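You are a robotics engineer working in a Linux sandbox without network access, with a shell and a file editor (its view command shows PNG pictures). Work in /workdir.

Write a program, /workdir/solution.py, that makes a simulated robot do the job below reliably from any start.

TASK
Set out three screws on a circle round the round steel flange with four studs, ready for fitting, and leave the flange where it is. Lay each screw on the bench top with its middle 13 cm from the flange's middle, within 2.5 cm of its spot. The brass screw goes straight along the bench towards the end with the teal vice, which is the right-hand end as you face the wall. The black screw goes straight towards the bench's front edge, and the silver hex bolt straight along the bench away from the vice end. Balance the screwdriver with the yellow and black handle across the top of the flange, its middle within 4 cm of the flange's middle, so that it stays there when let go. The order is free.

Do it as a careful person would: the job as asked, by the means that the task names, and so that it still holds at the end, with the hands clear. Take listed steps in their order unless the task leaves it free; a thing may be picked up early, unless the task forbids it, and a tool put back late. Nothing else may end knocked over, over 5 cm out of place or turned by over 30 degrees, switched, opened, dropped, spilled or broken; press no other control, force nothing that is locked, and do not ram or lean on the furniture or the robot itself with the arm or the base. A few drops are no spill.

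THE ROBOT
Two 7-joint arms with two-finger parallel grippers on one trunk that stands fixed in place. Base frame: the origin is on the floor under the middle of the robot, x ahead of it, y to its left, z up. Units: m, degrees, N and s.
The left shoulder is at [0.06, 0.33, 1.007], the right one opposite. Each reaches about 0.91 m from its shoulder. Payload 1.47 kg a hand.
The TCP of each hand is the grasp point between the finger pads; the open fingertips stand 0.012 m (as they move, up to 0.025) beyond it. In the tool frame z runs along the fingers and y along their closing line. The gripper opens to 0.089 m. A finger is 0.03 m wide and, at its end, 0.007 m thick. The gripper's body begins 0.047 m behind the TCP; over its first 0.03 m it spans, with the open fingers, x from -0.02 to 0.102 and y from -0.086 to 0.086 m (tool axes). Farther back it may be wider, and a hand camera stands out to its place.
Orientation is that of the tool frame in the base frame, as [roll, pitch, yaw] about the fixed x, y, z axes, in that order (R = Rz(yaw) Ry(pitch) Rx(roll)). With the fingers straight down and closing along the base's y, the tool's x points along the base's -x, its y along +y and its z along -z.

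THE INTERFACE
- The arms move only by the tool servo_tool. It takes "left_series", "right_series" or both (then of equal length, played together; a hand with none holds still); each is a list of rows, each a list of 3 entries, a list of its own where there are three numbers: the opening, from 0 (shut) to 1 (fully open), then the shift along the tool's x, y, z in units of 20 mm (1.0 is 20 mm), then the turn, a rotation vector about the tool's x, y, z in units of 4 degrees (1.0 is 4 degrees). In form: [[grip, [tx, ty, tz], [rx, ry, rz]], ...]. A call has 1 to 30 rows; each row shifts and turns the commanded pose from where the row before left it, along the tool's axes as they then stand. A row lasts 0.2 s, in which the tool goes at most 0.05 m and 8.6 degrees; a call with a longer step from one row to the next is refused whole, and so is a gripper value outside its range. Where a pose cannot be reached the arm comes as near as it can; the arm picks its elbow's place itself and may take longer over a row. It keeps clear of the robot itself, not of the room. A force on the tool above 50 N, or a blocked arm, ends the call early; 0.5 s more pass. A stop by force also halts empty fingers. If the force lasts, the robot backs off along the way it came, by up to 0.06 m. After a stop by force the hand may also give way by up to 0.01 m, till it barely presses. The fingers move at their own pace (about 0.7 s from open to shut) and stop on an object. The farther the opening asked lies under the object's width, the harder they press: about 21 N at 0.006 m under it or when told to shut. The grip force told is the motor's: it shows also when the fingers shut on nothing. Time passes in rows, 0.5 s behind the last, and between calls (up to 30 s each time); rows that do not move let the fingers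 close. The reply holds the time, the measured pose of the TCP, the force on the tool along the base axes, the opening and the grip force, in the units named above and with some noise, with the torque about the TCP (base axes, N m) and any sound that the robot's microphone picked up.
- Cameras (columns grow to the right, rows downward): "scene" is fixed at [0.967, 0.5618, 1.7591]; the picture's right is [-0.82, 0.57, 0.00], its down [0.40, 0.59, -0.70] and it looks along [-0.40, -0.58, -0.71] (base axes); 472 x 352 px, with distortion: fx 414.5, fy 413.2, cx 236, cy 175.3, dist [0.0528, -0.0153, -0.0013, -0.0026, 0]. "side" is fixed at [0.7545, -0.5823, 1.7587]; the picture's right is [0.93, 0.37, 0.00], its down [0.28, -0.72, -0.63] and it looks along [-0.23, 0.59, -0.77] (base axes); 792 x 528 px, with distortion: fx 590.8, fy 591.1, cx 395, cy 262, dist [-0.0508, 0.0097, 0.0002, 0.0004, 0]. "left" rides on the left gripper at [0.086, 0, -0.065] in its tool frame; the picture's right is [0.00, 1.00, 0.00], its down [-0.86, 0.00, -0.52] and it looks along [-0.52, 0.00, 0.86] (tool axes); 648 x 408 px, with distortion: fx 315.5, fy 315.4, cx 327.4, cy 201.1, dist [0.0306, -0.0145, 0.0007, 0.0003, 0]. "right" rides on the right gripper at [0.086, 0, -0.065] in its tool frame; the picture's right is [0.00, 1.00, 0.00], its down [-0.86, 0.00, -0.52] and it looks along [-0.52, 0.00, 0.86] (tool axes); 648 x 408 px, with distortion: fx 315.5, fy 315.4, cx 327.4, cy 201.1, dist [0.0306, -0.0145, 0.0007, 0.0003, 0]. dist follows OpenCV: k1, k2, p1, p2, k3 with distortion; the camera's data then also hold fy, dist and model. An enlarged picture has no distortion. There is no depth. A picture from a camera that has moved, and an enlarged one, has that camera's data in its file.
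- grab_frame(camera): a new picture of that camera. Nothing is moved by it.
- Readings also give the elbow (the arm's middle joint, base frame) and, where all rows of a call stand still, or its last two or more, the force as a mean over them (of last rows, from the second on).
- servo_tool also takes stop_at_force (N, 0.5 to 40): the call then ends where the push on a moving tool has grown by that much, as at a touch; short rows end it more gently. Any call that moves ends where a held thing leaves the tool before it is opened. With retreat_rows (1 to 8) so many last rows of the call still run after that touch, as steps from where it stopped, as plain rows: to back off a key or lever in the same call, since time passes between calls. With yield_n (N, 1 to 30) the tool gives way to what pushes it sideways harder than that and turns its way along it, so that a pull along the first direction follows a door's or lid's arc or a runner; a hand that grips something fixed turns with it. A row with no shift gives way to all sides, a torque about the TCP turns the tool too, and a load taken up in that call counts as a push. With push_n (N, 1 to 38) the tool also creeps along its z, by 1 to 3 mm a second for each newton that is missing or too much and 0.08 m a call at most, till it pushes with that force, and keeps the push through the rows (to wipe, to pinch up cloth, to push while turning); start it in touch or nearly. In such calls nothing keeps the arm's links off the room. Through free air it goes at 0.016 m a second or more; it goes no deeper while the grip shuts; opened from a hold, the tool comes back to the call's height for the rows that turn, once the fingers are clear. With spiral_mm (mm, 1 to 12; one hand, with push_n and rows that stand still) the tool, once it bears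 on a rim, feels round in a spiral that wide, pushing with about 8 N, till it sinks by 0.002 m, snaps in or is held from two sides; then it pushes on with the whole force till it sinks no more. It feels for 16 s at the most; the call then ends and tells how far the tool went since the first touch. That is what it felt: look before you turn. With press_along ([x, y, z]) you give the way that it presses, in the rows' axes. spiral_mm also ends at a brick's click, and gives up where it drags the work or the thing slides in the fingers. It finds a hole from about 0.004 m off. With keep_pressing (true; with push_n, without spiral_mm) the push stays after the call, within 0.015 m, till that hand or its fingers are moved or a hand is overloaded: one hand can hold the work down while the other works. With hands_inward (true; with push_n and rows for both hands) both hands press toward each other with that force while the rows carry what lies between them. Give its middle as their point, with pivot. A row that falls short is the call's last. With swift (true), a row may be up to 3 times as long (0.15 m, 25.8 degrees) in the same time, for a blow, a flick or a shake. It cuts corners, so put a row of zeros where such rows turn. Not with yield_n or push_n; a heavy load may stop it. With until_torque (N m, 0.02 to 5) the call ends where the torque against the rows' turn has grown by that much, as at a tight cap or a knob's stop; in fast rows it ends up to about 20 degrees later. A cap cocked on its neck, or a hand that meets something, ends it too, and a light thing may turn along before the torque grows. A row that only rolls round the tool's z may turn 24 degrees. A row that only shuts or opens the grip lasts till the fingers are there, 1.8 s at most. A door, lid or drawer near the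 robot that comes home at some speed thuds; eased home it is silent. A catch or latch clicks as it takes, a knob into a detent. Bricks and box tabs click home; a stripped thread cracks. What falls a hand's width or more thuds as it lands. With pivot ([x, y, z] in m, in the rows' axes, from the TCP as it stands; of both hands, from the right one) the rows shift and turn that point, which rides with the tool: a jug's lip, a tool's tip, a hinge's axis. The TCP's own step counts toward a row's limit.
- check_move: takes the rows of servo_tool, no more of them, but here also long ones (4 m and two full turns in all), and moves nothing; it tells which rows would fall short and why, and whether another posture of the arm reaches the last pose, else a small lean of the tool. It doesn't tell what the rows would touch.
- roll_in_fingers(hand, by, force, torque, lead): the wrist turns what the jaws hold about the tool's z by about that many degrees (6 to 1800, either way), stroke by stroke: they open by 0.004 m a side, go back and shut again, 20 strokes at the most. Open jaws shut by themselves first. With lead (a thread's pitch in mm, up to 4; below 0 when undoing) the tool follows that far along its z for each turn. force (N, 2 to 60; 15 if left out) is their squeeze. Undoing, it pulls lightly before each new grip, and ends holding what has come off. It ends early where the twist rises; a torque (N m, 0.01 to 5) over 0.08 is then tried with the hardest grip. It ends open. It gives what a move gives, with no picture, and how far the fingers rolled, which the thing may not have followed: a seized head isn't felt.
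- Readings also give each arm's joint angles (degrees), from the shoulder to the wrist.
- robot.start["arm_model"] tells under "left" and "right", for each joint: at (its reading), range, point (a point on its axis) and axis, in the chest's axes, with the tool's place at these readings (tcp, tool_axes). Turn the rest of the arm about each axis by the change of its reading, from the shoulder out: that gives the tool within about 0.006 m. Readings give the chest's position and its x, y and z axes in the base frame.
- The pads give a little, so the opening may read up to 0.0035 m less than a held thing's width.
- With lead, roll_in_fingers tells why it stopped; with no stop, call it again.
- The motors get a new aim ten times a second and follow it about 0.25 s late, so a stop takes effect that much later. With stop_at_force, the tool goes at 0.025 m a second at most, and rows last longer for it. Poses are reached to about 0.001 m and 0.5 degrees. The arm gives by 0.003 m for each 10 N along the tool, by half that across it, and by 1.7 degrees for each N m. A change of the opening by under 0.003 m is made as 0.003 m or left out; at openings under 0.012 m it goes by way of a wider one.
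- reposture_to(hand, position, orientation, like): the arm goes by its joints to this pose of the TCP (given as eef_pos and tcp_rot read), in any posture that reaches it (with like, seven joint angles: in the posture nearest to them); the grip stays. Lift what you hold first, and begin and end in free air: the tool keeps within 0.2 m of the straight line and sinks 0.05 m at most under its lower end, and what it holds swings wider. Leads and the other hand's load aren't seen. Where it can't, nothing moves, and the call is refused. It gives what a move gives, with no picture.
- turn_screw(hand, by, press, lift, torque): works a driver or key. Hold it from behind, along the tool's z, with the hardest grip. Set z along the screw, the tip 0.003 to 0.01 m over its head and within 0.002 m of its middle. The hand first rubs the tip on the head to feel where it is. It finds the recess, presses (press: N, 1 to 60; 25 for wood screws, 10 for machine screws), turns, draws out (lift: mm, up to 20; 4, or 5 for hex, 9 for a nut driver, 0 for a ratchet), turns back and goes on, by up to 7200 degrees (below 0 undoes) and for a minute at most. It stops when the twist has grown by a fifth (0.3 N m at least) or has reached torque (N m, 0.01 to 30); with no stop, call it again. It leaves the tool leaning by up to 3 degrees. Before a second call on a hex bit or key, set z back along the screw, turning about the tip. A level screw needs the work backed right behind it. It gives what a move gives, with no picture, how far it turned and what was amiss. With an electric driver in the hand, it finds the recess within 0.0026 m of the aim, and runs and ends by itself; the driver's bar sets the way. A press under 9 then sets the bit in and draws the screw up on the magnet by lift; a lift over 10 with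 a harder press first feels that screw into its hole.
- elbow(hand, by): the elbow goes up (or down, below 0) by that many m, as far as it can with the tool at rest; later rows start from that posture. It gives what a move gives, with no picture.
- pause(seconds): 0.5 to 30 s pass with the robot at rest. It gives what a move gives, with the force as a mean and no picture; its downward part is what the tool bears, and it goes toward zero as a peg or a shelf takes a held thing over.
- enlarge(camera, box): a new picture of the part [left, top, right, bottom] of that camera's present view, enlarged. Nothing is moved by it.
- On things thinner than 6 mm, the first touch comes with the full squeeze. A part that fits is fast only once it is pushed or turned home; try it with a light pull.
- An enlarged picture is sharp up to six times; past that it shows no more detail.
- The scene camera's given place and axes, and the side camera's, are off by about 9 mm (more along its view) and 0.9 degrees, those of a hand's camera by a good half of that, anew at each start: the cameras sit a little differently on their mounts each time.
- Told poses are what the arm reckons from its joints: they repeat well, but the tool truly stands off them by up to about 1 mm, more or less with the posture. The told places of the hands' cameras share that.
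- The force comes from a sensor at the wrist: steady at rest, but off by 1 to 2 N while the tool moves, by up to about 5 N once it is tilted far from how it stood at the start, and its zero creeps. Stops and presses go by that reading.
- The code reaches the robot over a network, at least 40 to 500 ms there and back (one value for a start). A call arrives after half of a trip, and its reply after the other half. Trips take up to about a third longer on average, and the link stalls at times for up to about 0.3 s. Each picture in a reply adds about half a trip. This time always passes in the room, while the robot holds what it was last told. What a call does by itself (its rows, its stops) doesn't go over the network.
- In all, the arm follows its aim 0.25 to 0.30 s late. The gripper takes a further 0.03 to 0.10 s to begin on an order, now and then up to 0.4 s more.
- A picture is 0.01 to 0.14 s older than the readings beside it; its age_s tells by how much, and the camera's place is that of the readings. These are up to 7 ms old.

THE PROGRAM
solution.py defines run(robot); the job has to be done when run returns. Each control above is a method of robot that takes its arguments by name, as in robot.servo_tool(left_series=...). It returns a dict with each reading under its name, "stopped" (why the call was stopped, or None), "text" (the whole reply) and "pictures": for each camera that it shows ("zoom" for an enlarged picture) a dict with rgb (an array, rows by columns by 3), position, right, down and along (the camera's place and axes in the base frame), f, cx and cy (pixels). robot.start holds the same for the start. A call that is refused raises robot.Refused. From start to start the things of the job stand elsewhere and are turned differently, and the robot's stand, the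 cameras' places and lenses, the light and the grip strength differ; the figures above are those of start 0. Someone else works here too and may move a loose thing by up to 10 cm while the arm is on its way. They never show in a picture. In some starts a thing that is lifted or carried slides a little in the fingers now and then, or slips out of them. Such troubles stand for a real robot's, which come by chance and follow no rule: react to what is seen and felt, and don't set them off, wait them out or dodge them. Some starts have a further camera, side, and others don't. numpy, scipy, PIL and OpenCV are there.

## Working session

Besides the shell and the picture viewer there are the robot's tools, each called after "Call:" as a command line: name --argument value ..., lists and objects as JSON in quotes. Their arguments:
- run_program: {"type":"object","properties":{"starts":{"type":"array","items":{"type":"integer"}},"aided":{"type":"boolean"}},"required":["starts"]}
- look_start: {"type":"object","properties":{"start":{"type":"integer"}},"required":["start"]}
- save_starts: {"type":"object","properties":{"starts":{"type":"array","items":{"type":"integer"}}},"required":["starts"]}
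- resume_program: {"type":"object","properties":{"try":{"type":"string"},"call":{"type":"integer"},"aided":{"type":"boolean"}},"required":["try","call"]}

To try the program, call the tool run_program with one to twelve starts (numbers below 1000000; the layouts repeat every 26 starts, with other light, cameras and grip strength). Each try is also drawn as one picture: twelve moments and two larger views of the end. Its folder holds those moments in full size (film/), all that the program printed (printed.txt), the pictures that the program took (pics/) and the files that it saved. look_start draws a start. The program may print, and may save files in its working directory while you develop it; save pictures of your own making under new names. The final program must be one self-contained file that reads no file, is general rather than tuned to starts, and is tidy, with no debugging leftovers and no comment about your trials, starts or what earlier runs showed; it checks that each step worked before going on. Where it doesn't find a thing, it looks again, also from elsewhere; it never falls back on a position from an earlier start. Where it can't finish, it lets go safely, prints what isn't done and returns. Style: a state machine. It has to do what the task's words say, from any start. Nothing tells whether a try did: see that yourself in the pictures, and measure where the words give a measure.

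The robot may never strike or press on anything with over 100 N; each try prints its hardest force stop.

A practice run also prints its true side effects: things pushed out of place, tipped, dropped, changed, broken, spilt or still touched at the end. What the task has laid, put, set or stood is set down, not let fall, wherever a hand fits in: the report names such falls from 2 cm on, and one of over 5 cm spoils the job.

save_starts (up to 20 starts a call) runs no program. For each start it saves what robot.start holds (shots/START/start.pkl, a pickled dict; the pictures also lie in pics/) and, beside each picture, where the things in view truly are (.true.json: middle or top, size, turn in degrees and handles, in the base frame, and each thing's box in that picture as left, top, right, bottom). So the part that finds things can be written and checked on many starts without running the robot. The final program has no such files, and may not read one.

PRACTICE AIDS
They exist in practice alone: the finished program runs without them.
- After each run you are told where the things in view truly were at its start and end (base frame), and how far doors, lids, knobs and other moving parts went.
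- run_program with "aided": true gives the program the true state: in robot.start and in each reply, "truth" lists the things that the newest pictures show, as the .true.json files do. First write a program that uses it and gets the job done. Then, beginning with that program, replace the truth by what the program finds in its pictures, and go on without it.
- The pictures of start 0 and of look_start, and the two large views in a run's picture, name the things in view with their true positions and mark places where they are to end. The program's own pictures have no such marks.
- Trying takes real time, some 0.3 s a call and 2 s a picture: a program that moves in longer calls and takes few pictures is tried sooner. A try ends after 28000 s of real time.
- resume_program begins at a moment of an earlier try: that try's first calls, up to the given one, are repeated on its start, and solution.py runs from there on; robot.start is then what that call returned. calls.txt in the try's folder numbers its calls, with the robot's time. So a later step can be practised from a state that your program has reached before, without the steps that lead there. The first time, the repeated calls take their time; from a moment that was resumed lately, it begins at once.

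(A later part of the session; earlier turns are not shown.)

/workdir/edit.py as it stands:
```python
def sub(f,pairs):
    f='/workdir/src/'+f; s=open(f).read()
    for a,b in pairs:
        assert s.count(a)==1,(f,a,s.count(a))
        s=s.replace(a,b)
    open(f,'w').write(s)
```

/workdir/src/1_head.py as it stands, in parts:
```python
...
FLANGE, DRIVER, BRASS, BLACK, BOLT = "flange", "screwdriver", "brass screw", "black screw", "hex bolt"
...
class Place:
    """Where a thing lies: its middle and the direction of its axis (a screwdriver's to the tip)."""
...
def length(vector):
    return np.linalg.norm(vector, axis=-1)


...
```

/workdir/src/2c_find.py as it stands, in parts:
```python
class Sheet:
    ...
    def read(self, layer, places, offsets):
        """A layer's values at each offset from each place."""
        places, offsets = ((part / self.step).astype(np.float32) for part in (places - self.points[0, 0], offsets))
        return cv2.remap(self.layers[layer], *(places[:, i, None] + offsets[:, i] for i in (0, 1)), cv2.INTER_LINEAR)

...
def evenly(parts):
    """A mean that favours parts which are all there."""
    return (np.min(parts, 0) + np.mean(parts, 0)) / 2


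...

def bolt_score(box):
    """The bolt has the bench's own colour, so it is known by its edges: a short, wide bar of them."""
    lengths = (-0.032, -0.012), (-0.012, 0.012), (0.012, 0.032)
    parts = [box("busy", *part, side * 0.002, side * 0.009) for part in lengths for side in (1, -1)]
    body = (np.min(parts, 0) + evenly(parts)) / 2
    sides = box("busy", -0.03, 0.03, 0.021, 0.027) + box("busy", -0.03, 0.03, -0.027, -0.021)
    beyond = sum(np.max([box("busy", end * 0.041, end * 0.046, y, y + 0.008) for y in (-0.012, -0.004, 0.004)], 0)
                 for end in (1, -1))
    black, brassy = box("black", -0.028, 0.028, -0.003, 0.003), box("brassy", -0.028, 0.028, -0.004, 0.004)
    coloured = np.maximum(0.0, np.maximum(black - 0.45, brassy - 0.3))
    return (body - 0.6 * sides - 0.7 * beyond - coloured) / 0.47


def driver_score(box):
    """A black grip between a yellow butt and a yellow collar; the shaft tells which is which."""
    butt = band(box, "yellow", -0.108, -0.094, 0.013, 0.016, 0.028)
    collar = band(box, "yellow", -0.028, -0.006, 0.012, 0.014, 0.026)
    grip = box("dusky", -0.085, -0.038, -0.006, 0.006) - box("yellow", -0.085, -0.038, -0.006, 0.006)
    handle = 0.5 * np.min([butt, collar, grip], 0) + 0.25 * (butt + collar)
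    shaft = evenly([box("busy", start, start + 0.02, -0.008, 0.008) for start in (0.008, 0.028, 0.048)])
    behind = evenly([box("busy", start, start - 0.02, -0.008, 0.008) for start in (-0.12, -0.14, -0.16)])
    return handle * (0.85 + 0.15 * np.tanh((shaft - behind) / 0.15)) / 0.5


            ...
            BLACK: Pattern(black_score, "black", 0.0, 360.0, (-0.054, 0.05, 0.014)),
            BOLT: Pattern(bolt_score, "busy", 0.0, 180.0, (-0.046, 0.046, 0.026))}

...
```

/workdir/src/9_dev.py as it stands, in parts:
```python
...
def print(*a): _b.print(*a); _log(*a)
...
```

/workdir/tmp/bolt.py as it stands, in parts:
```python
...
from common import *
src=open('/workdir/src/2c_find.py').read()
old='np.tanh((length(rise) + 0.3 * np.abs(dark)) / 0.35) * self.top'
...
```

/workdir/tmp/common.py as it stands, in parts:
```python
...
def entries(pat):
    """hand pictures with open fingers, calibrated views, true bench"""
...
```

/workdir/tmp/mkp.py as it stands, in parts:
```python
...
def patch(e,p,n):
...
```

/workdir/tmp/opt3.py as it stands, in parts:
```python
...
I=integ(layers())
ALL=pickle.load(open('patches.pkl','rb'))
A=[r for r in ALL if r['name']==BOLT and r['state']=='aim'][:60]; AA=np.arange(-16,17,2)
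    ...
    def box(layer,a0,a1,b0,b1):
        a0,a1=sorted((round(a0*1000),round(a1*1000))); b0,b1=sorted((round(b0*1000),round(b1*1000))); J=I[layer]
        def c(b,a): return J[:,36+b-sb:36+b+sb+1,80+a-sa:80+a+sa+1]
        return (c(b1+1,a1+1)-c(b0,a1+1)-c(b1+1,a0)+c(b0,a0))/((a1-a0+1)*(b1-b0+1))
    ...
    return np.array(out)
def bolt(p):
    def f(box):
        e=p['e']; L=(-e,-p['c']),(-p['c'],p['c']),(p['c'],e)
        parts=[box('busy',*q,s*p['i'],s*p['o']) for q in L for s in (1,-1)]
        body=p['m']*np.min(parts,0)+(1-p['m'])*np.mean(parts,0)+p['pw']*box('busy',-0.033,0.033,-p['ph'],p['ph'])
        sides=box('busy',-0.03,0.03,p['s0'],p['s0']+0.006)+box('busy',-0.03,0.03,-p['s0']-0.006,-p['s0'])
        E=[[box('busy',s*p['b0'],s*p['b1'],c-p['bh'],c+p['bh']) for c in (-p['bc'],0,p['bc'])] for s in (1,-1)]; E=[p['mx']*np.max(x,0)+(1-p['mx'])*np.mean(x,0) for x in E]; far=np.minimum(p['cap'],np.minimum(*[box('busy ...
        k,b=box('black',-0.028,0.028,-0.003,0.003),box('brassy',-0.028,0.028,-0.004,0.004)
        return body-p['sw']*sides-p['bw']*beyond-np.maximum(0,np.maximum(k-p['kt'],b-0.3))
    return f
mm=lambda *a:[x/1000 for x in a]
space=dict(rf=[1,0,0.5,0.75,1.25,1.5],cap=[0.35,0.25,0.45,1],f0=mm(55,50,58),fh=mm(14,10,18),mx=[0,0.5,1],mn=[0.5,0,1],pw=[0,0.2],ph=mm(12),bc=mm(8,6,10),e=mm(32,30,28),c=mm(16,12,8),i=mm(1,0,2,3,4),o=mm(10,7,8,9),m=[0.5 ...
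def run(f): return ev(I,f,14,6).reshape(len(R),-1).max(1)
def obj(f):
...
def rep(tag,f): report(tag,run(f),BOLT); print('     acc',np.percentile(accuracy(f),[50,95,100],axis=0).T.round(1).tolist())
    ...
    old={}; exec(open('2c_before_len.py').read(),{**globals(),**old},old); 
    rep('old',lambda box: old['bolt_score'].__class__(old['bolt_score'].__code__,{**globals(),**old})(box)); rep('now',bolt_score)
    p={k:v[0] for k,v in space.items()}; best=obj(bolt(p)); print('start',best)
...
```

```bash
cd /workdir/tmp; python - <<'E'
s=open('opt3.py').read()
a=s.index("def bolt(p)"); b=s.index("def run(f)")
s=s[:a]+'''def bolt(p):
    def f(box):
        e=p['e']; L=(-e,-p['c']),(-p['c'],p['c']),(p['c'],e)
        body=evenly([box('busy',*q,s*p['i'],s*p['o']) for q in L for s in (1,-1)])
        sides=box('busy',-0.03,0.03,p['s0'],p['s0']+0.006)+box('busy',-0.03,0.03,-p['s0']-0.006,-p['s0'])
        beyond,far=(np.array([box('busy',s*a,s*(a+0.005),-p['bh'],p['bh']) for s in (1,-1)]) for a in (p['b0'],p['f0']))
        j=np.minimum(p['cap'],far.min(0)); ends=np.maximum(0,beyond-p['rf']*j); ends=ends.max(0)+p['mn']*ends.min(0)
        k,b=box('black',-0.028,0.028,-0.003,0.003),box('brassy',-0.028,0.028,-0.004,0.004)
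        return body-p['sw']*sides-p['bw']*ends-p['jw']*j-np.maximum(0,np.maximum(k-p['kt'],b-0.3))
    return f
mm=lambda *a:[x/1000 for x in a]
space=dict(jw=[0.5,0,0.3,0.7,1],rf=[1],mn=[1,0],cap=[0.3,0.25,0.35,0.45],f0=mm(50,48,55),bh=mm(13,10,11,15),e=mm(30,32,28),c=mm(12,16,8),i=mm(0,1,2,3),o=mm(10,8,9,11),s0=mm(17,19,21),b0=mm(40,37,38,39,41),sw=[0.6,0.4,0.5,0.7],bw=[1.2,0.6,0.8,1.0,1.4],kt=[0.4,0.3,0.5,0.6])
'''+s[b:]
s=s.replace("    rep('old'","    0 and rep('old'").replace("; rep('now',bolt_score)","; rep('init',bolt({k:v[0] for k,v in space.items()}))")
open('opt4.py','w').write(s)
E
time python opt4.py | tail -12
```

```text
init: median 0.510 true pct [0.41 0.48 0.61 0.83] black [-0.01  0.27  0.37  0.39] brass [0.04 0.24 0.3  0.32] none [-0.1   0.33  0.47  0.49]
     low [('009_67#72s', 0.41), ('syn14_010_77#46s', 0.47), ('syn3_012_150#79s', 0.48), ('syn-2_009_76#78s', 0.52), ('010_102#4s', 0.56)]
     high [('012_130#62a', 'non', 0.49), ('007_14#84s', 'non', 0.48), ('007_14#80s', 'non', 0.47), ('007_14#82s', 'non', 0.46), ('008_57#56s', 'bla', 0.39)]
     acc [[1.3, 3.7, 4.7], [1.4, 3.2, 7.6], [2.0, 6.0, 11.5]]
start -0.2947618913828479
   jw 0.3 -0.258   mn 0 -0.245   e 0.032 -0.24   o 0.011 -0.224   b0 0.039 -0.213   kt 0.5 -0.192   f0 0.048 -0.158
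 {'jw': 0.3, 'rf': 1, 'mn': 0, 'cap': 0.3, 'f0': 0.048, 'bh': 0.013, 'e': 0.032, 'c': 0.012, 'i': 0.0, 'o': 0.011, 's0': 0.017, 'b0': 0.039, 'sw': 0.6, 'bw': 1.2, 'kt': 0.5}
best: median 0.518 true pct [0.57 0.62 0.71 0.88] black [0.22 0.35 0.39 0.4 ] brass [0.09 0.3  0.33 0.34] none [0.1  0.38 0.45 0.48]
     low [('009_75#60s', 0.57), ('syn0_009_70#115s', 0.61), ('syn14_010_77#46s', 0.63), ('syn3_012_150#79s', 0.63), ('syn-2_009_76#78s', 0.66)]
     high [('007_14#84s', 'non', 0.48), ('012_147#4s', 'non', 0.48), ('012_144#97s', 'non', 0.45), ('013_248#94s', 'non', 0.45), ('007_14#80s', 'non', 0.45)]
     acc [[1.3, 3.5, 4.7], [1.8, 3.3, 6.5], [2.0, 5.0, 9.5]]
real	0m21.019s
user	0m17.052s
sys	0m3.612s
```

```bash
cd /workdir; python - <<'E'
from edit import sub
s=open('src/2c_find.py').read(); a=s.index("def bolt_score"); b=s.index("def driver_score")
s=s[:a]+'''def bolt_score(box):
    """The bolt has the bench's own colour, so it is known by its edges: a short, wide bar of them."""
    lengths = (-0.032, -0.012), (-0.012, 0.012), (0.012, 0.032)
    body = evenly([box("busy", *part, 0.0, side * 0.011) for part in lengths for side in (1, -1)])
    sides = box("busy", -0.03, 0.03, 0.017, 0.023) + box("busy", -0.03, 0.03, -0.023, -0.017)
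    beyond, farther = ([box("busy", end * start, end * (start + 0.005), -0.013, 0.013) for end in (1, -1)]
                       for start in (0.039, 0.048))
    # A thin line that runs on past both ends is a joint in the bench top, and counts little against it.
    joint = np.minimum(np.min(farther, 0), 0.3)
    overlong = np.maximum(0.0, np.max(beyond, 0) - joint)
    black, brassy = box("black", -0.028, 0.028, -0.003, 0.003), box("brassy", -0.028, 0.028, -0.004, 0.004)
    coloured = np.maximum(0.0, np.maximum(black - 0.5, brassy - 0.3))
    return (body - 0.6 * sides - 1.2 * overlong - 0.3 * joint - coloured) / 0.47


'''+s[b:]
open('src/2c_find.py','w').write(s)
sub('2c_find.py',[("(-0.046, 0.046, 0.026))}","(-0.046, 0.046, 0.022))}")])
E
cd tmp; python full.py '007_* 008_* 009_* 010_* 011_* 012_* 013_*'; python - <<'E'
import pickle,numpy as np
R=pickle.load(open('full.pkl','rb'))
r=[x['aerr'] for x in R if x['name']=='hex bolt' and x['ok'] and x['state']=='aim' and x['h']<0.24]; print(np.percentile(r,[50,95,100]))
E
```

```text
Still running in the background as job /tmp/bash_jobs.1000/20860d7b45c0 (pid 6594).
```

```bash
cat /tmp/bash_jobs.1000/20860d7b45c0/stdout /tmp/bash_jobs.1000/20860d7b45c0/stderr
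```

```text
== flange: visible 465 pct [0.57 0.62 0.7  0.77 0.9 ] err [ 2.   4.2 14.6] aim err [0. 0. 0.]
   low : 013_196#96s=0.55 012_150#79s=0.56 009_73#75s=0.56 009_73#73s=0.57 008_56#74s=0.57 011_110#97s=0.57 011_110#95s=0.58 011_119#74s=0.58 008_56#76s=0.58 009_68#91s=0.59
   false(0): 
== brass screw: visible 514 pct [0.9  1.01 1.15 1.25 1.44] err [2.5 5.4 8.1] aim err [2.1 3.8 4.1]
   low : 013_163#2s=0.83 013_196#14s=0.85 009_67#6s=0.86 010_85#2s=0.87 008_59#2s=0.90 013_196#17a=0.90 013_163#19a=0.93 008_57#41s=0.94 008_57#56s=0.95 010_85#19a=0.95
   false(7): 008_62#21s=0.64 009_70#145s=0.60 009_70#52s=0.54 007_14#82s=0.48 008_57#60a=0.47 011_116#10s=0.44 009_73#45a=0.43
== black screw: visible 514 pct [0.79 0.9  1.03 1.08 1.26] err [ 2.4  5.8 10.7] aim err [1.8 3.9 6.1]
   low : 012_151#39a=0.70 012_151#34a=0.73 012_151#29a=0.74 013_151#29a=0.74 007_0#6s=0.78 013_151#6s=0.79 012_151#6s=0.79 007_0#21s=0.82 011_119#74s=0.83 012_130#79s=0.83
   false(20): 009_70#196s=0.71 011_110#65a=0.58 009_68#4s=0.58 009_75#4s=0.57 008_58#77a=0.56 011_110#4s=0.52 008_58#16s=0.51 012_146#2s=0.51 008_61#65s=0.50 008_61#59s=0.48
== hex bolt: visible 433 pct [0.79 0.91 1.06 1.2  1.49] err [ 4.2  8.7 14.5] aim err [2.8 5.4 7.1]
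   low : 008_57#41s=0.00 010_102#4s=0.00 009_75#60s=0.60 009_71#87s=0.78 010_77#2s=0.78 009_76#78s=0.79 013_151#2s=0.80 009_76#2s=0.80 012_151#2s=0.81 008_63#17s=0.84
   false(188): 012_147#4s=0.63 011_116#4s=0.62 010_85#10s=0.62 013_248#94s=0.61 008_61#61s=0.61 010_87#4s=0.61 008_61#67s=0.61 009_75#4s=0.61 013_196#84a=0.60 008_60#4s=0.59
== screwdriver: visible 348 pct [0.8  1.04 1.28 1.4  1.56] err [ 2.8  6.  12.5] aim err [2.7 5.3 7.7]
   low : 011_109#48a=0.68 007_0#18s=0.78 011_106#105s=0.79 009_68#60a=0.79 007_0#89s=0.81 011_119#4s=0.85 007_0#4s=0.86 011_105#61a=0.87 011_109#66s=0.88 011_106#107s=0.88
   false(4): 011_105#4s=1.08 009_71#117s=0.50 009_71#89s=0.49 009_71#99s=0.43
hints true [0.2  0.3  0.41 0.5  0.69] false [('011_109#6', np.float64(0.43)), ('012_153#2', np.float64(0.43)), ('010_87#6', np.float64(0.42)), ('011_105#6', np.float64(0.4)), ('008_61#6', np.float64(0.39)), ('009_65#6', np.float64(0.37))]
[1.    3.775 6.   ]
```

```bash
cd /workdir/tmp; cat > mkn.py <<'E'
from mkp import *
F=pickle.load(open('full.pkl','rb'))
fa=sorted([x for x in F if x['name']==BOLT and x['score'] and not x['ok']],key=lambda x:-x['score'])[:45]
R=pickle.load(open('patches.pkl','rb'))
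by={}
for x in fa: by.setdefault(x['id'].split('#')[0].replace('_','_start'),[]).append(x)
for run,xs in by.items():
    es={e['id']:e for e in entries(run)}
    for x in xs:
        e=es[x['id']]; p=Place(*x['p'])
        if BOLT in e['T'] and length(e['T'][BOLT].xy-p.xy)<0.03: print('true',x['id']); continue
        R.append(dict(id=e['id'],state=e['state'],name='none',of=BOLT,xy=p.xy,score=x['score'],patch=patch(e,p,BOLT)))
pickle.dump(R,open('patches.pkl','wb')); print([x['p'][0].round(2).tolist() for x in fa[:12]])
E
python mkn.py; sed -i "s/^space=dict(jw=\[0.5,0,0.3,0.7,1\],rf=\[1\],mn=\[1,0\],cap=\[0.3,0.25,0.35,0.45\],f0=mm(50,48,55),bh=mm(13,10,11,15),e=mm(30,32,28),c=mm(12,16,8),i=mm(0,1,2,3),o=mm(10,8,9,11),s0=mm(17,19,21),b0=mm(40,37,38,39,41),sw=\[0.6,0.4,0.5,0.7\],bw=\[1.2,0.6,0.8,1.0,1.4\],kt=\[0.4,0.3,0.5,0.6\])/space=dict(i=mm(2,0,1,3),jw=[0.3,0,0.5,0.7,1],rf=[1],mn=[0],cap=[0.3,0.25,0.35,0.45],f0=mm(48,50,55),bh=mm(13,10,11,15),e=mm(32,30,28),c=mm(12,16,8),o=mm(10,8,9,11),s0=mm(17,19,21),b0=mm(39,37,38,40,41),sw=[0.6,0.4,0.5,0.7],bw=[1.2,0.6,0.8,1.0,1.4],kt=[0.5,0.3,0.4,0.6])/" opt4.py; sed -i "s/; rep('init'/; rep('now',bolt_score); rep('init'/" opt4.py; python opt4.py | tail -16
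```

```text
[[0.5, 0.35], [0.5, 0.45], [0.05, 0.67], [0.64, -0.14], [0.55, 0.34], [0.58, 0.36], [0.6, 0.34], [0.49, 0.4], [0.78, -0.28], [0.57, 0.45], [0.04, 0.66], [0.63, -0.14]]
now: median 1.103 true pct [0.57 0.62 0.71 0.88] black [0.22 0.35 0.39 0.4 ] brass [0.09 0.3  0.33 0.34] none [0.14 0.51 0.53 0.54]
     low [('009_75#60s', 0.57), ('syn0_009_70#115s', 0.61), ('syn14_010_77#46s', 0.63), ('syn3_012_150#79s', 0.63), ('syn-2_009_76#78s', 0.66)]
     high [('009_71#113s', 'non', 0.54), ('011_116#4s', 'non', 0.54), ('013_248#94s', 'non', 0.53), ('013_170#80s', 'non', 0.53), ('013_248#80s', 'non', 0.52)]
     acc [[1.3, 3.5, 4.7], [1.8, 3.3, 6.5], [2.0, 5.0, 9.5]]
init: median 0.534 true pct [0.51 0.53 0.65 0.86] black [0.16 0.32 0.37 0.4 ] brass [0.05 0.24 0.25 0.25] none [0.12 0.35 0.41 0.46]
     low [('syn0_009_70#115s', 0.51), ('010_102#4s', 0.53), ('009_75#60s', 0.53), ('syn3_012_150#79s', 0.55), ('009_71#87s', 0.59)]
     high [('009_70#14s', 'non', 0.46), ('007_14#84s', 'non', 0.43), ('007_14#82s', 'non', 0.41), ('012_151#34a', 'bla', 0.4), ('007_14#80s', 'non', 0.4)]
     acc [[1.0, 3.7, 4.7], [1.3, 3.3, 6.6], [1.0, 3.5, 7.5]]
start -0.18873692765034794

 {'i': 0.002, 'jw': 0.3, 'rf': 1, 'mn': 0, 'cap': 0.3, 'f0': 0.048, 'bh': 0.013, 'e': 0.032, 'c': 0.012, 'o': 0.01, 's0': 0.017, 'b0': 0.039, 'sw': 0.6, 'bw': 1.2, 'kt': 0.5}
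best: median 0.534 true pct [0.51 0.53 0.65 0.86] black [0.16 0.32 0.37 0.4 ] brass [0.05 0.24 0.25 0.25] none [0.12 0.35 0.41 0.46]
     low [('syn0_009_70#115s', 0.51), ('010_102#4s', 0.53), ('009_75#60s', 0.53), ('syn3_012_150#79s', 0.55), ('009_71#87s', 0.59)]
     high [('009_70#14s', 'non', 0.46), ('007_14#84s', 'non', 0.43), ('007_14#82s', 'non', 0.41), ('012_151#34a', 'bla', 0.4), ('007_14#80s', 'non', 0.4)]
     acc [[1.0, 3.7, 4.7], [1.3, 3.3, 6.6], [1.0, 3.5, 7.5]]
```

```bash
cd /workdir; cat src/2c_find.py
```

```text
class Sheet:
    """A view laid flat on a plane over the bench, as layers that tell how it differs from the bare top."""

    def __init__(self, view, bench, centre, half_size, height, step):
        self.view, self.z, self.step = view, bench.z + height, step
        self.points = grid(centre, half_size, step)
        colours, seen = view.sample(lifted(self.points, self.z), step)
        depth = bench.depth(self.points)
        self.top = seen & (depth > 0.012) & (depth < WORK_DEPTH)
        # Colours count a little way past the front edge, since a handle may overhang it.
        change = (colours - self.bare_top(colours)) * (self.top | seen & (np.abs(depth) < OVERHANG))[..., None]
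        dark, yellow = -change.mean(-1), change[..., :2].mean(-1) - change[..., 2]
        dusky = np.tanh(np.maximum(0.0, dark - 2.0 * np.maximum(0.0, yellow - 0.1)) / 0.7)
        rise = slopes(smooth(colours.mean(-1), 0.001 / step)) * shrunk(self.top, 2)[..., None] * (0.004 / step)
        busy = length(rise) + 0.3 * np.abs(dark)
        grain = np.median(busy[self.top]) if self.top.any() else 0.0
        self.layers = {
            "edges": smooth(np.tanh(length(rise) / 0.12)[..., None] * unit(2.0 * bearing(rise)), 0.7),
            "busy": np.tanh(np.maximum(0.0, busy - grain) / 0.22) * self.top,
            "dusky": dusky,
            "black": dusky * self.top,
            "brassy": np.tanh(yellow / 0.45) * self.top,
            "yellow": np.tanh(np.maximum(0.0, yellow - 0.6 * np.maximum(0.0, dark) - 0.05) / 0.3),
        }

    def bare_top(self, colours):
        """The colours that the top would have with nothing on it."""
        weight, window = self.top.astype(np.float32), (round(3 * OVERHANG / self.step),) * 2
        nearby = cv2.blur(colours * weight[..., None], window) / (cv2.blur(weight, window)[..., None] + 1e-4)
        filled = np.clip(45.0 * np.where(self.top[..., None], colours, nearby), 0, 255).astype(np.uint8)
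        middle = cv2.medianBlur(filled, 2 * round(0.06 / self.step) + 1)
        return smooth(middle.astype(np.float32) + 0.5, 0.004 / self.step) / 45.0

    def read(self, layer, places, offsets):
        """A layer's values at each offset from each place."""
        places, offsets = ((part / self.step).astype(np.float32) for part in (places - self.points[0, 0], offsets))
        return cv2.remap(self.layers[layer], *(places[:, i, None] + offsets[:, i] for i in (0, 1)), cv2.INTER_LINEAR)

    def marked(self, layer, spread):
        """Every other point near which a layer stands out."""
        plain = shrunk(smooth(self.layers[layer], 0.002 / self.step) < 0.15, round(spread / self.step))
        return self.points[~plain & (np.indices(plain.shape).sum(0) % 2 == 0)]

    def best(self, score, places, angles):
        """The place and angle at which a pattern scores highest."""
        def box(layer, start, end, right, left):
            """For each place, the mean of a layer over a rectangle in the pattern's own axes."""
            along, across = (np.linspace(a, b, round(abs(b - a) / (1.6 * self.step)) + 1)
                             for a, b in ((start, end), (right, left)))
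            offsets = along[:, None, None] * unit(angle) + across[:, None] * unit(angle + 90.0)
            return self.read(layer, places, offsets.reshape(-1, 2)).mean(1)

        found = Place(self.points[0, 0], 0.0, -np.inf)
        for angle in angles if len(places) else ():
            scores = score(box)
            if scores.max() > found.score:
                found = Place(places[np.argmax(scores)], angle, float(scores.max()))
        return found

    def roundness(self, centres, radius, count):
        """How much of a circle round each centre runs along an edge."""
        angles = np.linspace(0.0, 360.0, count, endpoint=False)
        return np.sum(self.read("edges", centres, radius * unit(angles)) * unit(2.0 * angles), -1).mean(1)

    def roughness(self, points):
        """How dense the edges are round a grid of points; infinite where the picture doesn't show it."""
        pixels = (points - self.points[0, 0]) / self.step
        shown = pick(shrunk(self.top, round(0.012 / self.step)).astype(np.float32), pixels) > 0.99
        return np.where(shown, pick(smooth(self.layers["busy"], 0.01 / self.step), pixels), np.inf)


def band(box, layer, start, end, width, near, far):
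    """How far a layer stands out in a strip along the axis, over strips on both sides of it."""
    sides = box(layer, start, end, near, far) + box(layer, start, end, -far, -near)
    return box(layer, start, end, -width, width) - sides / 2


def evenly(parts):
    """A mean that favours parts which are all there."""
    return (np.min(parts, 0) + np.mean(parts, 0)) / 2


def screw_score(box, layer):
    """A thin bar of one colour and of full length, with a head at one end and nothing beyond either."""
    lengths = (-0.043, -0.037), (-0.037, 0.024), (0.024, 0.036)
    shank = np.min([band(box, layer, *part, 0.003, 0.009, 0.015) for part in lengths], 0)
    head = box(layer, -0.043, -0.038, -0.007, 0.007) - box(layer, 0.029, 0.034, -0.007, 0.007)
    beyond = np.maximum(box(layer, -0.058, -0.046, -0.003, 0.003), box(layer, 0.042, 0.054, -0.003, 0.003))
    return shank + 0.2 * head - 0.7 * np.maximum(beyond, 0.0)


def brass_score(box):
    return screw_score(box, "brassy") / 0.6


def black_score(box):
    return screw_score(box, "black") / 0.62


def bolt_score(box):
    """The bolt has the bench's own colour, so it is known by its edges: a short, wide bar of them."""
    lengths = (-0.032, -0.012), (-0.012, 0.012), (0.012, 0.032)
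    body = evenly([box("busy", *part, 0.0, side * 0.011) for part in lengths for side in (1, -1)])
    sides = box("busy", -0.03, 0.03, 0.017, 0.023) + box("busy", -0.03, 0.03, -0.023, -0.017)
    beyond, farther = ([box("busy", end * start, end * (start + 0.005), -0.013, 0.013) for end in (1, -1)]
                       for start in (0.039, 0.048))
    # A thin line that runs on past both ends is a joint in the bench top, and counts little against it.
    joint = np.minimum(np.min(farther, 0), 0.3)
    overlong = np.maximum(0.0, np.max(beyond, 0) - joint)
    black, brassy = box("black", -0.028, 0.028, -0.003, 0.003), box("brassy", -0.028, 0.028, -0.004, 0.004)
    coloured = np.maximum(0.0, np.maximum(black - 0.5, brassy - 0.3))
    return (body - 0.6 * sides - 1.2 * overlong - 0.3 * joint - coloured) / 0.47


def driver_score(box):
    """A black grip between a yellow butt and a yellow collar; the shaft tells which is which."""
    butt = band(box, "yellow", -0.108, -0.094, 0.013, 0.016, 0.028)
    collar = band(box, "yellow", -0.028, -0.006, 0.012, 0.014, 0.026)
    grip = box("dusky", -0.085, -0.038, -0.006, 0.006) - box("yellow", -0.085, -0.038, -0.006, 0.006)
    handle = 0.5 * np.min([butt, collar, grip], 0) + 0.25 * (butt + collar)
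    shaft = evenly([box("busy", start, start + 0.02, -0.008, 0.008) for start in (0.008, 0.028, 0.048)])
    behind = evenly([box("busy", start, start - 0.02, -0.008, 0.008) for start in (-0.12, -0.14, -0.16)])
    return handle * (0.85 + 0.15 * np.tanh((shaft - behind) / 0.15)) / 0.5


@dataclass(frozen=True)
class Pattern:
    """How a thing is told in a picture."""
    score: object  # about one for a good match
    layer: str     # stands out near the thing's middle,
    spread: float  # within this distance
    period: float  # the turn after which the thing looks the same
    frame: tuple   # (from, to, half width) of the strip that has to be in view


PATTERNS = {DRIVER: Pattern(driver_score, "yellow", 0.015, 360.0, (-0.12, 0.03, 0.014)),
            BRASS: Pattern(brass_score, "brassy", 0.0, 360.0, (-0.048, 0.042, 0.008)),
            BLACK: Pattern(black_score, "black", 0.0, 360.0, (-0.054, 0.05, 0.014)),
            BOLT: Pattern(bolt_score, "busy", 0.0, 180.0, (-0.046, 0.046, 0.022))}


def middle_height(name, place, bench, flange):
    return bench.z + FLANGE_THICK * on_flange(name, place, flange) + KINDS[name].height


def outside(points, taken):
    """Those points that lie in none of some discs."""
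    for x, y, radius in taken:
        points = points[length(points - [x, y]) > radius]
    return points


def best_match(name, sheet, bench, flange, taken, expected=None):
    """The best match for a thing on a sheet, made exact on a finer sheet at the thing's own height."""
    pattern = PATTERNS[name]
    places = outside(sheet.marked(pattern.layer, pattern.spread), taken)
    if expected:
        places = places[length(places - expected.xy) < 0.02]
    place = sheet.best(pattern.score, places[::len(places) // 6000 + 1], np.arange(0.0, pattern.period, 7.5))
    if place.score < LEAST_MATCH / 2:
        return place
    z = middle_height(name, place, bench, flange)
    place.xy = sheet.view.along_ray(place.xy, sheet.z, z)
    fine = Sheet(sheet.view, bench, place.xy, 0.075 - pattern.frame[0], z - bench.z, 0.001)
    both_ways = np.add.outer([0.0, 180.0], np.arange(-9.0, 10.0, 3.0)).ravel()
    for span, step, turns in ((0.012, 0.002, both_ways), (0.002, 0.0005, np.arange(-2.0, 3.0))):
        place = fine.best(pattern.score, outside(grid(place.xy, span, step).reshape(-1, 2), taken), place.angle + turns)
    return place


def find_things(low, high, bench, flange, expected):
    """The things that a picture shows whole. Each patch of it goes to the thing that is expected there,
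    or else to the one that matches it best."""
    rim = lifted(flange.xy + 0.07 * unit(np.arange(0.0, 360.0, 10.0)), 0.02) if flange else np.zeros((0, 3))
    rounds = [([name], expected[name]) for name in KINDS if name in expected]
    rounds += [([DRIVER], None), ([BRASS], None), ([BRASS], None)] + [([BLACK, BOLT], None)] * 4
    found, taken = {}, np.zeros((0, 3))
    for rivals, near in rounds:
        sheet, barred = (high, taken) if DRIVER in rivals else (low, np.concatenate([taken, rim]))
        matches = {name: best_match(name, sheet, bench, flange, barred, near) for name in rivals if name not in found}
        name = max(matches, key=lambda rival: matches[rival].score, default=None)
        if name and matches[name].score > LEAST_MATCH:
            place = matches[name]
            taken = np.concatenate([taken, discs(name, place) + [0.0, 0.0, 0.014 if name == DRIVER else 0.008]])
            if shows_whole(sheet.view, name, place, bench, flange):
                found[name] = place
    return found


def shows_whole(view, name, place, bench, flange):
    start, end, width = PATTERNS[name].frame
    across = np.linspace(-width, width, 3)[:, None, None] * unit(place.angle + 90.0)
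    strip = place.at(np.linspace(start, end, 12)) + across
    return view.shows(lifted(strip, middle_height(name, place, bench, flange))).all()


def find_flange(sheet, bench):
    """The best match for the flange, and whether the picture shows it whole and surely.
    Its angle points midway between two studs."""
    places = sheet.points[::2, ::2].reshape(-1, 2)
    middle = places[np.argmax(sheet.roundness(places, FLANGE_RADIUS, 48))]
    fine = Sheet(sheet.view, bench, middle, 0.12, FLANGE_THICK, 0.001)
    places, angles = grid(middle, 0.012, 0.001).reshape(-1, 2), np.arange(0.0, 360.0, 2.0)
    tops = fine.view.along_ray(places + STUD_CIRCLE * unit(angles + 45.0)[:, None], bench.z + STUD_TOP, fine.z)
    studs = np.array([fine.roundness(top, STUD_RADIUS, 12) for top in tops]).reshape(4, -1, len(places)).mean(0)
    scores = 0.7 * fine.roundness(places, FLANGE_RADIUS, 96) + 0.5 * studs
    turn, index = np.unravel_index(np.argmax(scores), scores.shape)
    whole = fine.view.shows(lifted(places[index] + FLANGE_RADIUS * unit(angles)[None], fine.z)).mean() > 0.9
    return Place(places[index], angles[turn], scores.max()), whole and scores.max() > LEAST_FLANGE_MATCH
```

```bash
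cd /workdir; cat build.sh; cat rep.sh; cat tmp/full.py; ls
```

```text
#!/bin/bash
cd /workdir/src
P="1_head.py 2_view.py 2b_bench.py 2c_find.py 2d_world.py 3_arm.py 4_plan.py 5_job.py"
cat $P > ../tmp/final.py
if [ "$1" = final ]; then cp ../tmp/final.py ../solution.py; else cat $P 9_dev.py > ../solution.py; fi
python -m py_compile ../tmp/final.py && wc -l ../tmp/final.py; awk 'length>120{print FILENAME": "FNR": "length}' $P
#!/bin/bash
for d in $(ls -dv /workdir/runs/$1); do echo "== $(basename $d): $(grep -a finish $d/log.txt | sed 's/ screw//g; s/hex //g; s/screwdriver/drv/g; s/{[^}]*} tries//' | tr -d "'") searches $(grep -ac '] search' $d/log.txt) $(grep -a RESULT $d/log.txt)"; grep -aE "WRONG|STOPPED|REFUSED|Not done|turn_back|check:|text:" $d/log.txt | cut -c1-${2:-150}; done
from common import *
import multiprocessing as mp
import common; common.LEAST_MATCH=0.42
def job(run):
    out=[]; last=None
    for e in entries(run):
        if last is not None and length(e['view'].position-last)<0.002: continue
        last=e['view'].position
        w=World(e['bench']); T=e['T']
        if e['state']!='survey' and FLANGE in T: w.flange=replace(T[FLANGE],score=1.0)
        if e['state']!='survey' and FLANGE in T:
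            for n in SPOT_TURN:
                if n in T and length(T[n].xy-w.spot(n))<0.02: w.things[n]=Place(T[n].xy,T[n].angle)
        f=w.take_in(e['view'],True); got={n:(w.flange if n==FLANGE else w.things[n]) for n in f}
        fl,sure=find_flange(sheets(e)[1],e['bench'])
        if not sure: out.append(dict(name='hint',id=e['id'],score=fl.score,ok=FLANGE in T and length(fl.xy-T[FLANGE].xy)<0.02,known=FLANGE in T))
        for n in (FLANGE,*KINDS):
            t=T.get(n); p=got.get(n); vis=False
            if t is not None:
                if n==FLANGE: vis=e['view'].shows(lifted(t.xy+0.078*unit(np.arange(0,360,10.))[None],0.956)).all()
                else:
                    a,b,wd=PATTERNS[n].frame; vis=all(shows_whole(e['view'],n,Place(t.xy+0.004*unit(k),t.angle+fl),e['bench'],T.get(FLANGE)) for k in (0,90,180,270) for fl in ((0,) if n==DRIVER else (0,180)))
            ok=p is not None and t is not None and length(p.xy-t.xy)<0.02 and abs(wrap(p.angle-t.angle,{FLANGE:90,DRIVER:360}.get(n,180)))<15
            out.append(dict(id=e['id'],state=e['state'],name=n,vis=vis,ok=ok,score=p.score if p else 0,err=length(p.xy-t.xy) if ok else None,aerr=abs(wrap(p.angle-t.angle,90)) if ok else None,p=p and (p.xy,p.angle),h=e['view'].position[2]-0.94))
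    return out
if __name__=='__main__':
    with mp.Pool(2) as P: R=sum(P.map(job,run_names(sys.argv[1]),1),[])
    pickle.dump(R,open('/workdir/tmp/full.pkl','wb'))
    for n in (FLANGE,*KINDS):
        r=[x for x in R if x['name']==n]; tr=sorted([x for x in r if x['vis']],key=lambda x:x['score']*x['ok']); fa=sorted([x for x in r if x['score'] and not x['ok']],key=lambda x:-x['score'])
        aim=[x for x in r if x['ok'] and x['state']=='aim' and x['h']<0.24]
        print(f"== {n}: visible {len(tr)} pct",np.percentile([x['score']*x['ok'] for x in tr],[1,5,25,50,95]).round(2),'err',(1000*np.percentile([x['err'] for x in r if x['ok']],[50,95,100])).round(1),'aim err',(1000*np.percentile([x['err'] for x in aim] or [0],[50,95,100])).round(1))
        print('   low :',' '.join(f"{x['id']}{x['state'][0]}={x['score']*x['ok']:.2f}" for x in tr[:10]))
        print(f'   false({len(fa)}):',' '.join(f"{x['id']}{x['state'][0]}={x['score']:.2f}" for x in fa[:10]))
    h=[x for x in R if x['name']=='hint']; print('hints true',np.percentile([x['score'] for x in h if x['ok']],[5,25,50,75,95]).round(2),'false',[(x['id'],round(x['score'],2)) for x in sorted([x for x in h if not x['ok'] and x['known']],key=lambda x:-x['score'])[:6]])
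build.sh
data.py
edit.py
mont.py
old
pics
rep.sh
runs
shots
solution.py
src
start0
summ.py
tmp
```

```bash
cd /workdir; python - <<'E'
from edit import sub
sub('2c_find.py',[('box("busy", *part, 0.0, side * 0.011)','box("busy", *part, side * 0.002, side * 0.01)'),('- coloured) / 0.47','- coloured) / 0.43')])
E
./build.sh; cd tmp; time python full.py '009_* 011_* 012_* 013_*'
```

```text
1240 ../tmp/final.py
== flange: visible 309 pct [0.57 0.61 0.69 0.77 0.89] err [ 1.9  4.2 14.6] aim err [0. 0. 0.]
   low : 013_196#96s=0.55 012_150#79s=0.56 009_73#75s=0.56 009_73#73s=0.57 011_110#97s=0.57 011_110#95s=0.58 011_119#74s=0.58 009_68#91s=0.59 011_116#86s=0.59 013_170#95s=0.59
   false(0): 
== brass screw: visible 333 pct [0.91 1.01 1.15 1.25 1.44] err [2.4 4.9 7.2] aim err [2.2 3.7 4. ]
   low : 013_163#2s=0.83 013_196#14s=0.85 009_67#6s=0.86 013_196#17a=0.90 013_163#19a=0.93 011_110#6s=0.97 009_71#2s=0.99 012_149#2s=0.99 012_151#6s=0.99 009_71#19a=0.99
   false(4): 009_70#145s=0.60 009_70#52s=0.54 011_116#10s=0.44 009_73#45a=0.43
== black screw: visible 338 pct [0.76 0.9  1.04 1.08 1.25] err [2.3 5.1 9.1] aim err [1.8 3.2 6. ]
   low : 012_151#39a=0.70 012_151#34a=0.73 012_151#29a=0.74 013_151#29a=0.74 013_151#6s=0.79 012_151#6s=0.79 011_119#74s=0.83 012_130#79s=0.83 012_151#31s=0.86 012_151#36s=0.87
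   false(11): 009_70#196s=0.71 011_110#65a=0.58 009_68#4s=0.58 009_75#4s=0.57 011_110#4s=0.52 012_146#2s=0.51 009_75#63a=0.47 012_130#62a=0.46 011_109#4s=0.45 012_153#4s=0.43
== hex bolt: visible 285 pct [0.83 0.94 1.17 1.31 1.64] err [ 3.9  8.7 14.5] aim err [2.1 4.4 6.6]
   low : 009_75#60s=0.65 009_71#87s=0.73 009_76#2s=0.76 009_76#78s=0.85 011_105#2s=0.89 012_155#10s=0.89 009_66#8s=0.90 012_151#4s=0.92 013_222#79s=0.92 009_73#4s=0.93
   false(50): 013_196#17a=0.54 012_147#4s=0.52 011_116#4s=0.51 013_196#81s=0.51 009_71#113s=0.50 009_75#4s=0.50 013_196#84a=0.49 012_149#16s=0.49 009_65#4s=0.49 013_222#81s=0.48
== screwdriver: visible 226 pct [0.8  1.06 1.3  1.41 1.56] err [ 2.5  5.5 10.5] aim err [2.3 5.  5.7]
   low : 011_109#48a=0.68 011_106#105s=0.79 009_68#60a=0.79 011_119#4s=0.85 011_105#61a=0.87 011_109#66s=0.88 011_106#107s=0.88 011_115#2s=0.92 013_163#92s=0.96 011_105#2s=1.05
   false(4): 011_105#4s=1.08 009_71#117s=0.50 009_71#89s=0.49 009_71#99s=0.43
hints true [0.2  0.3  0.4  0.51 0.67] false [('011_109#6', np.float64(0.43)), ('012_153#2', np.float64(0.43)), ('011_105#6', np.float64(0.4)), ('009_65#6', np.float64(0.37)), ('009_74#76', np.float64(0.34)), ('009_66#78', np.float64(0.3))]
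real	7m16.770s
user	13m41.428s
sys	0m1.898s
```

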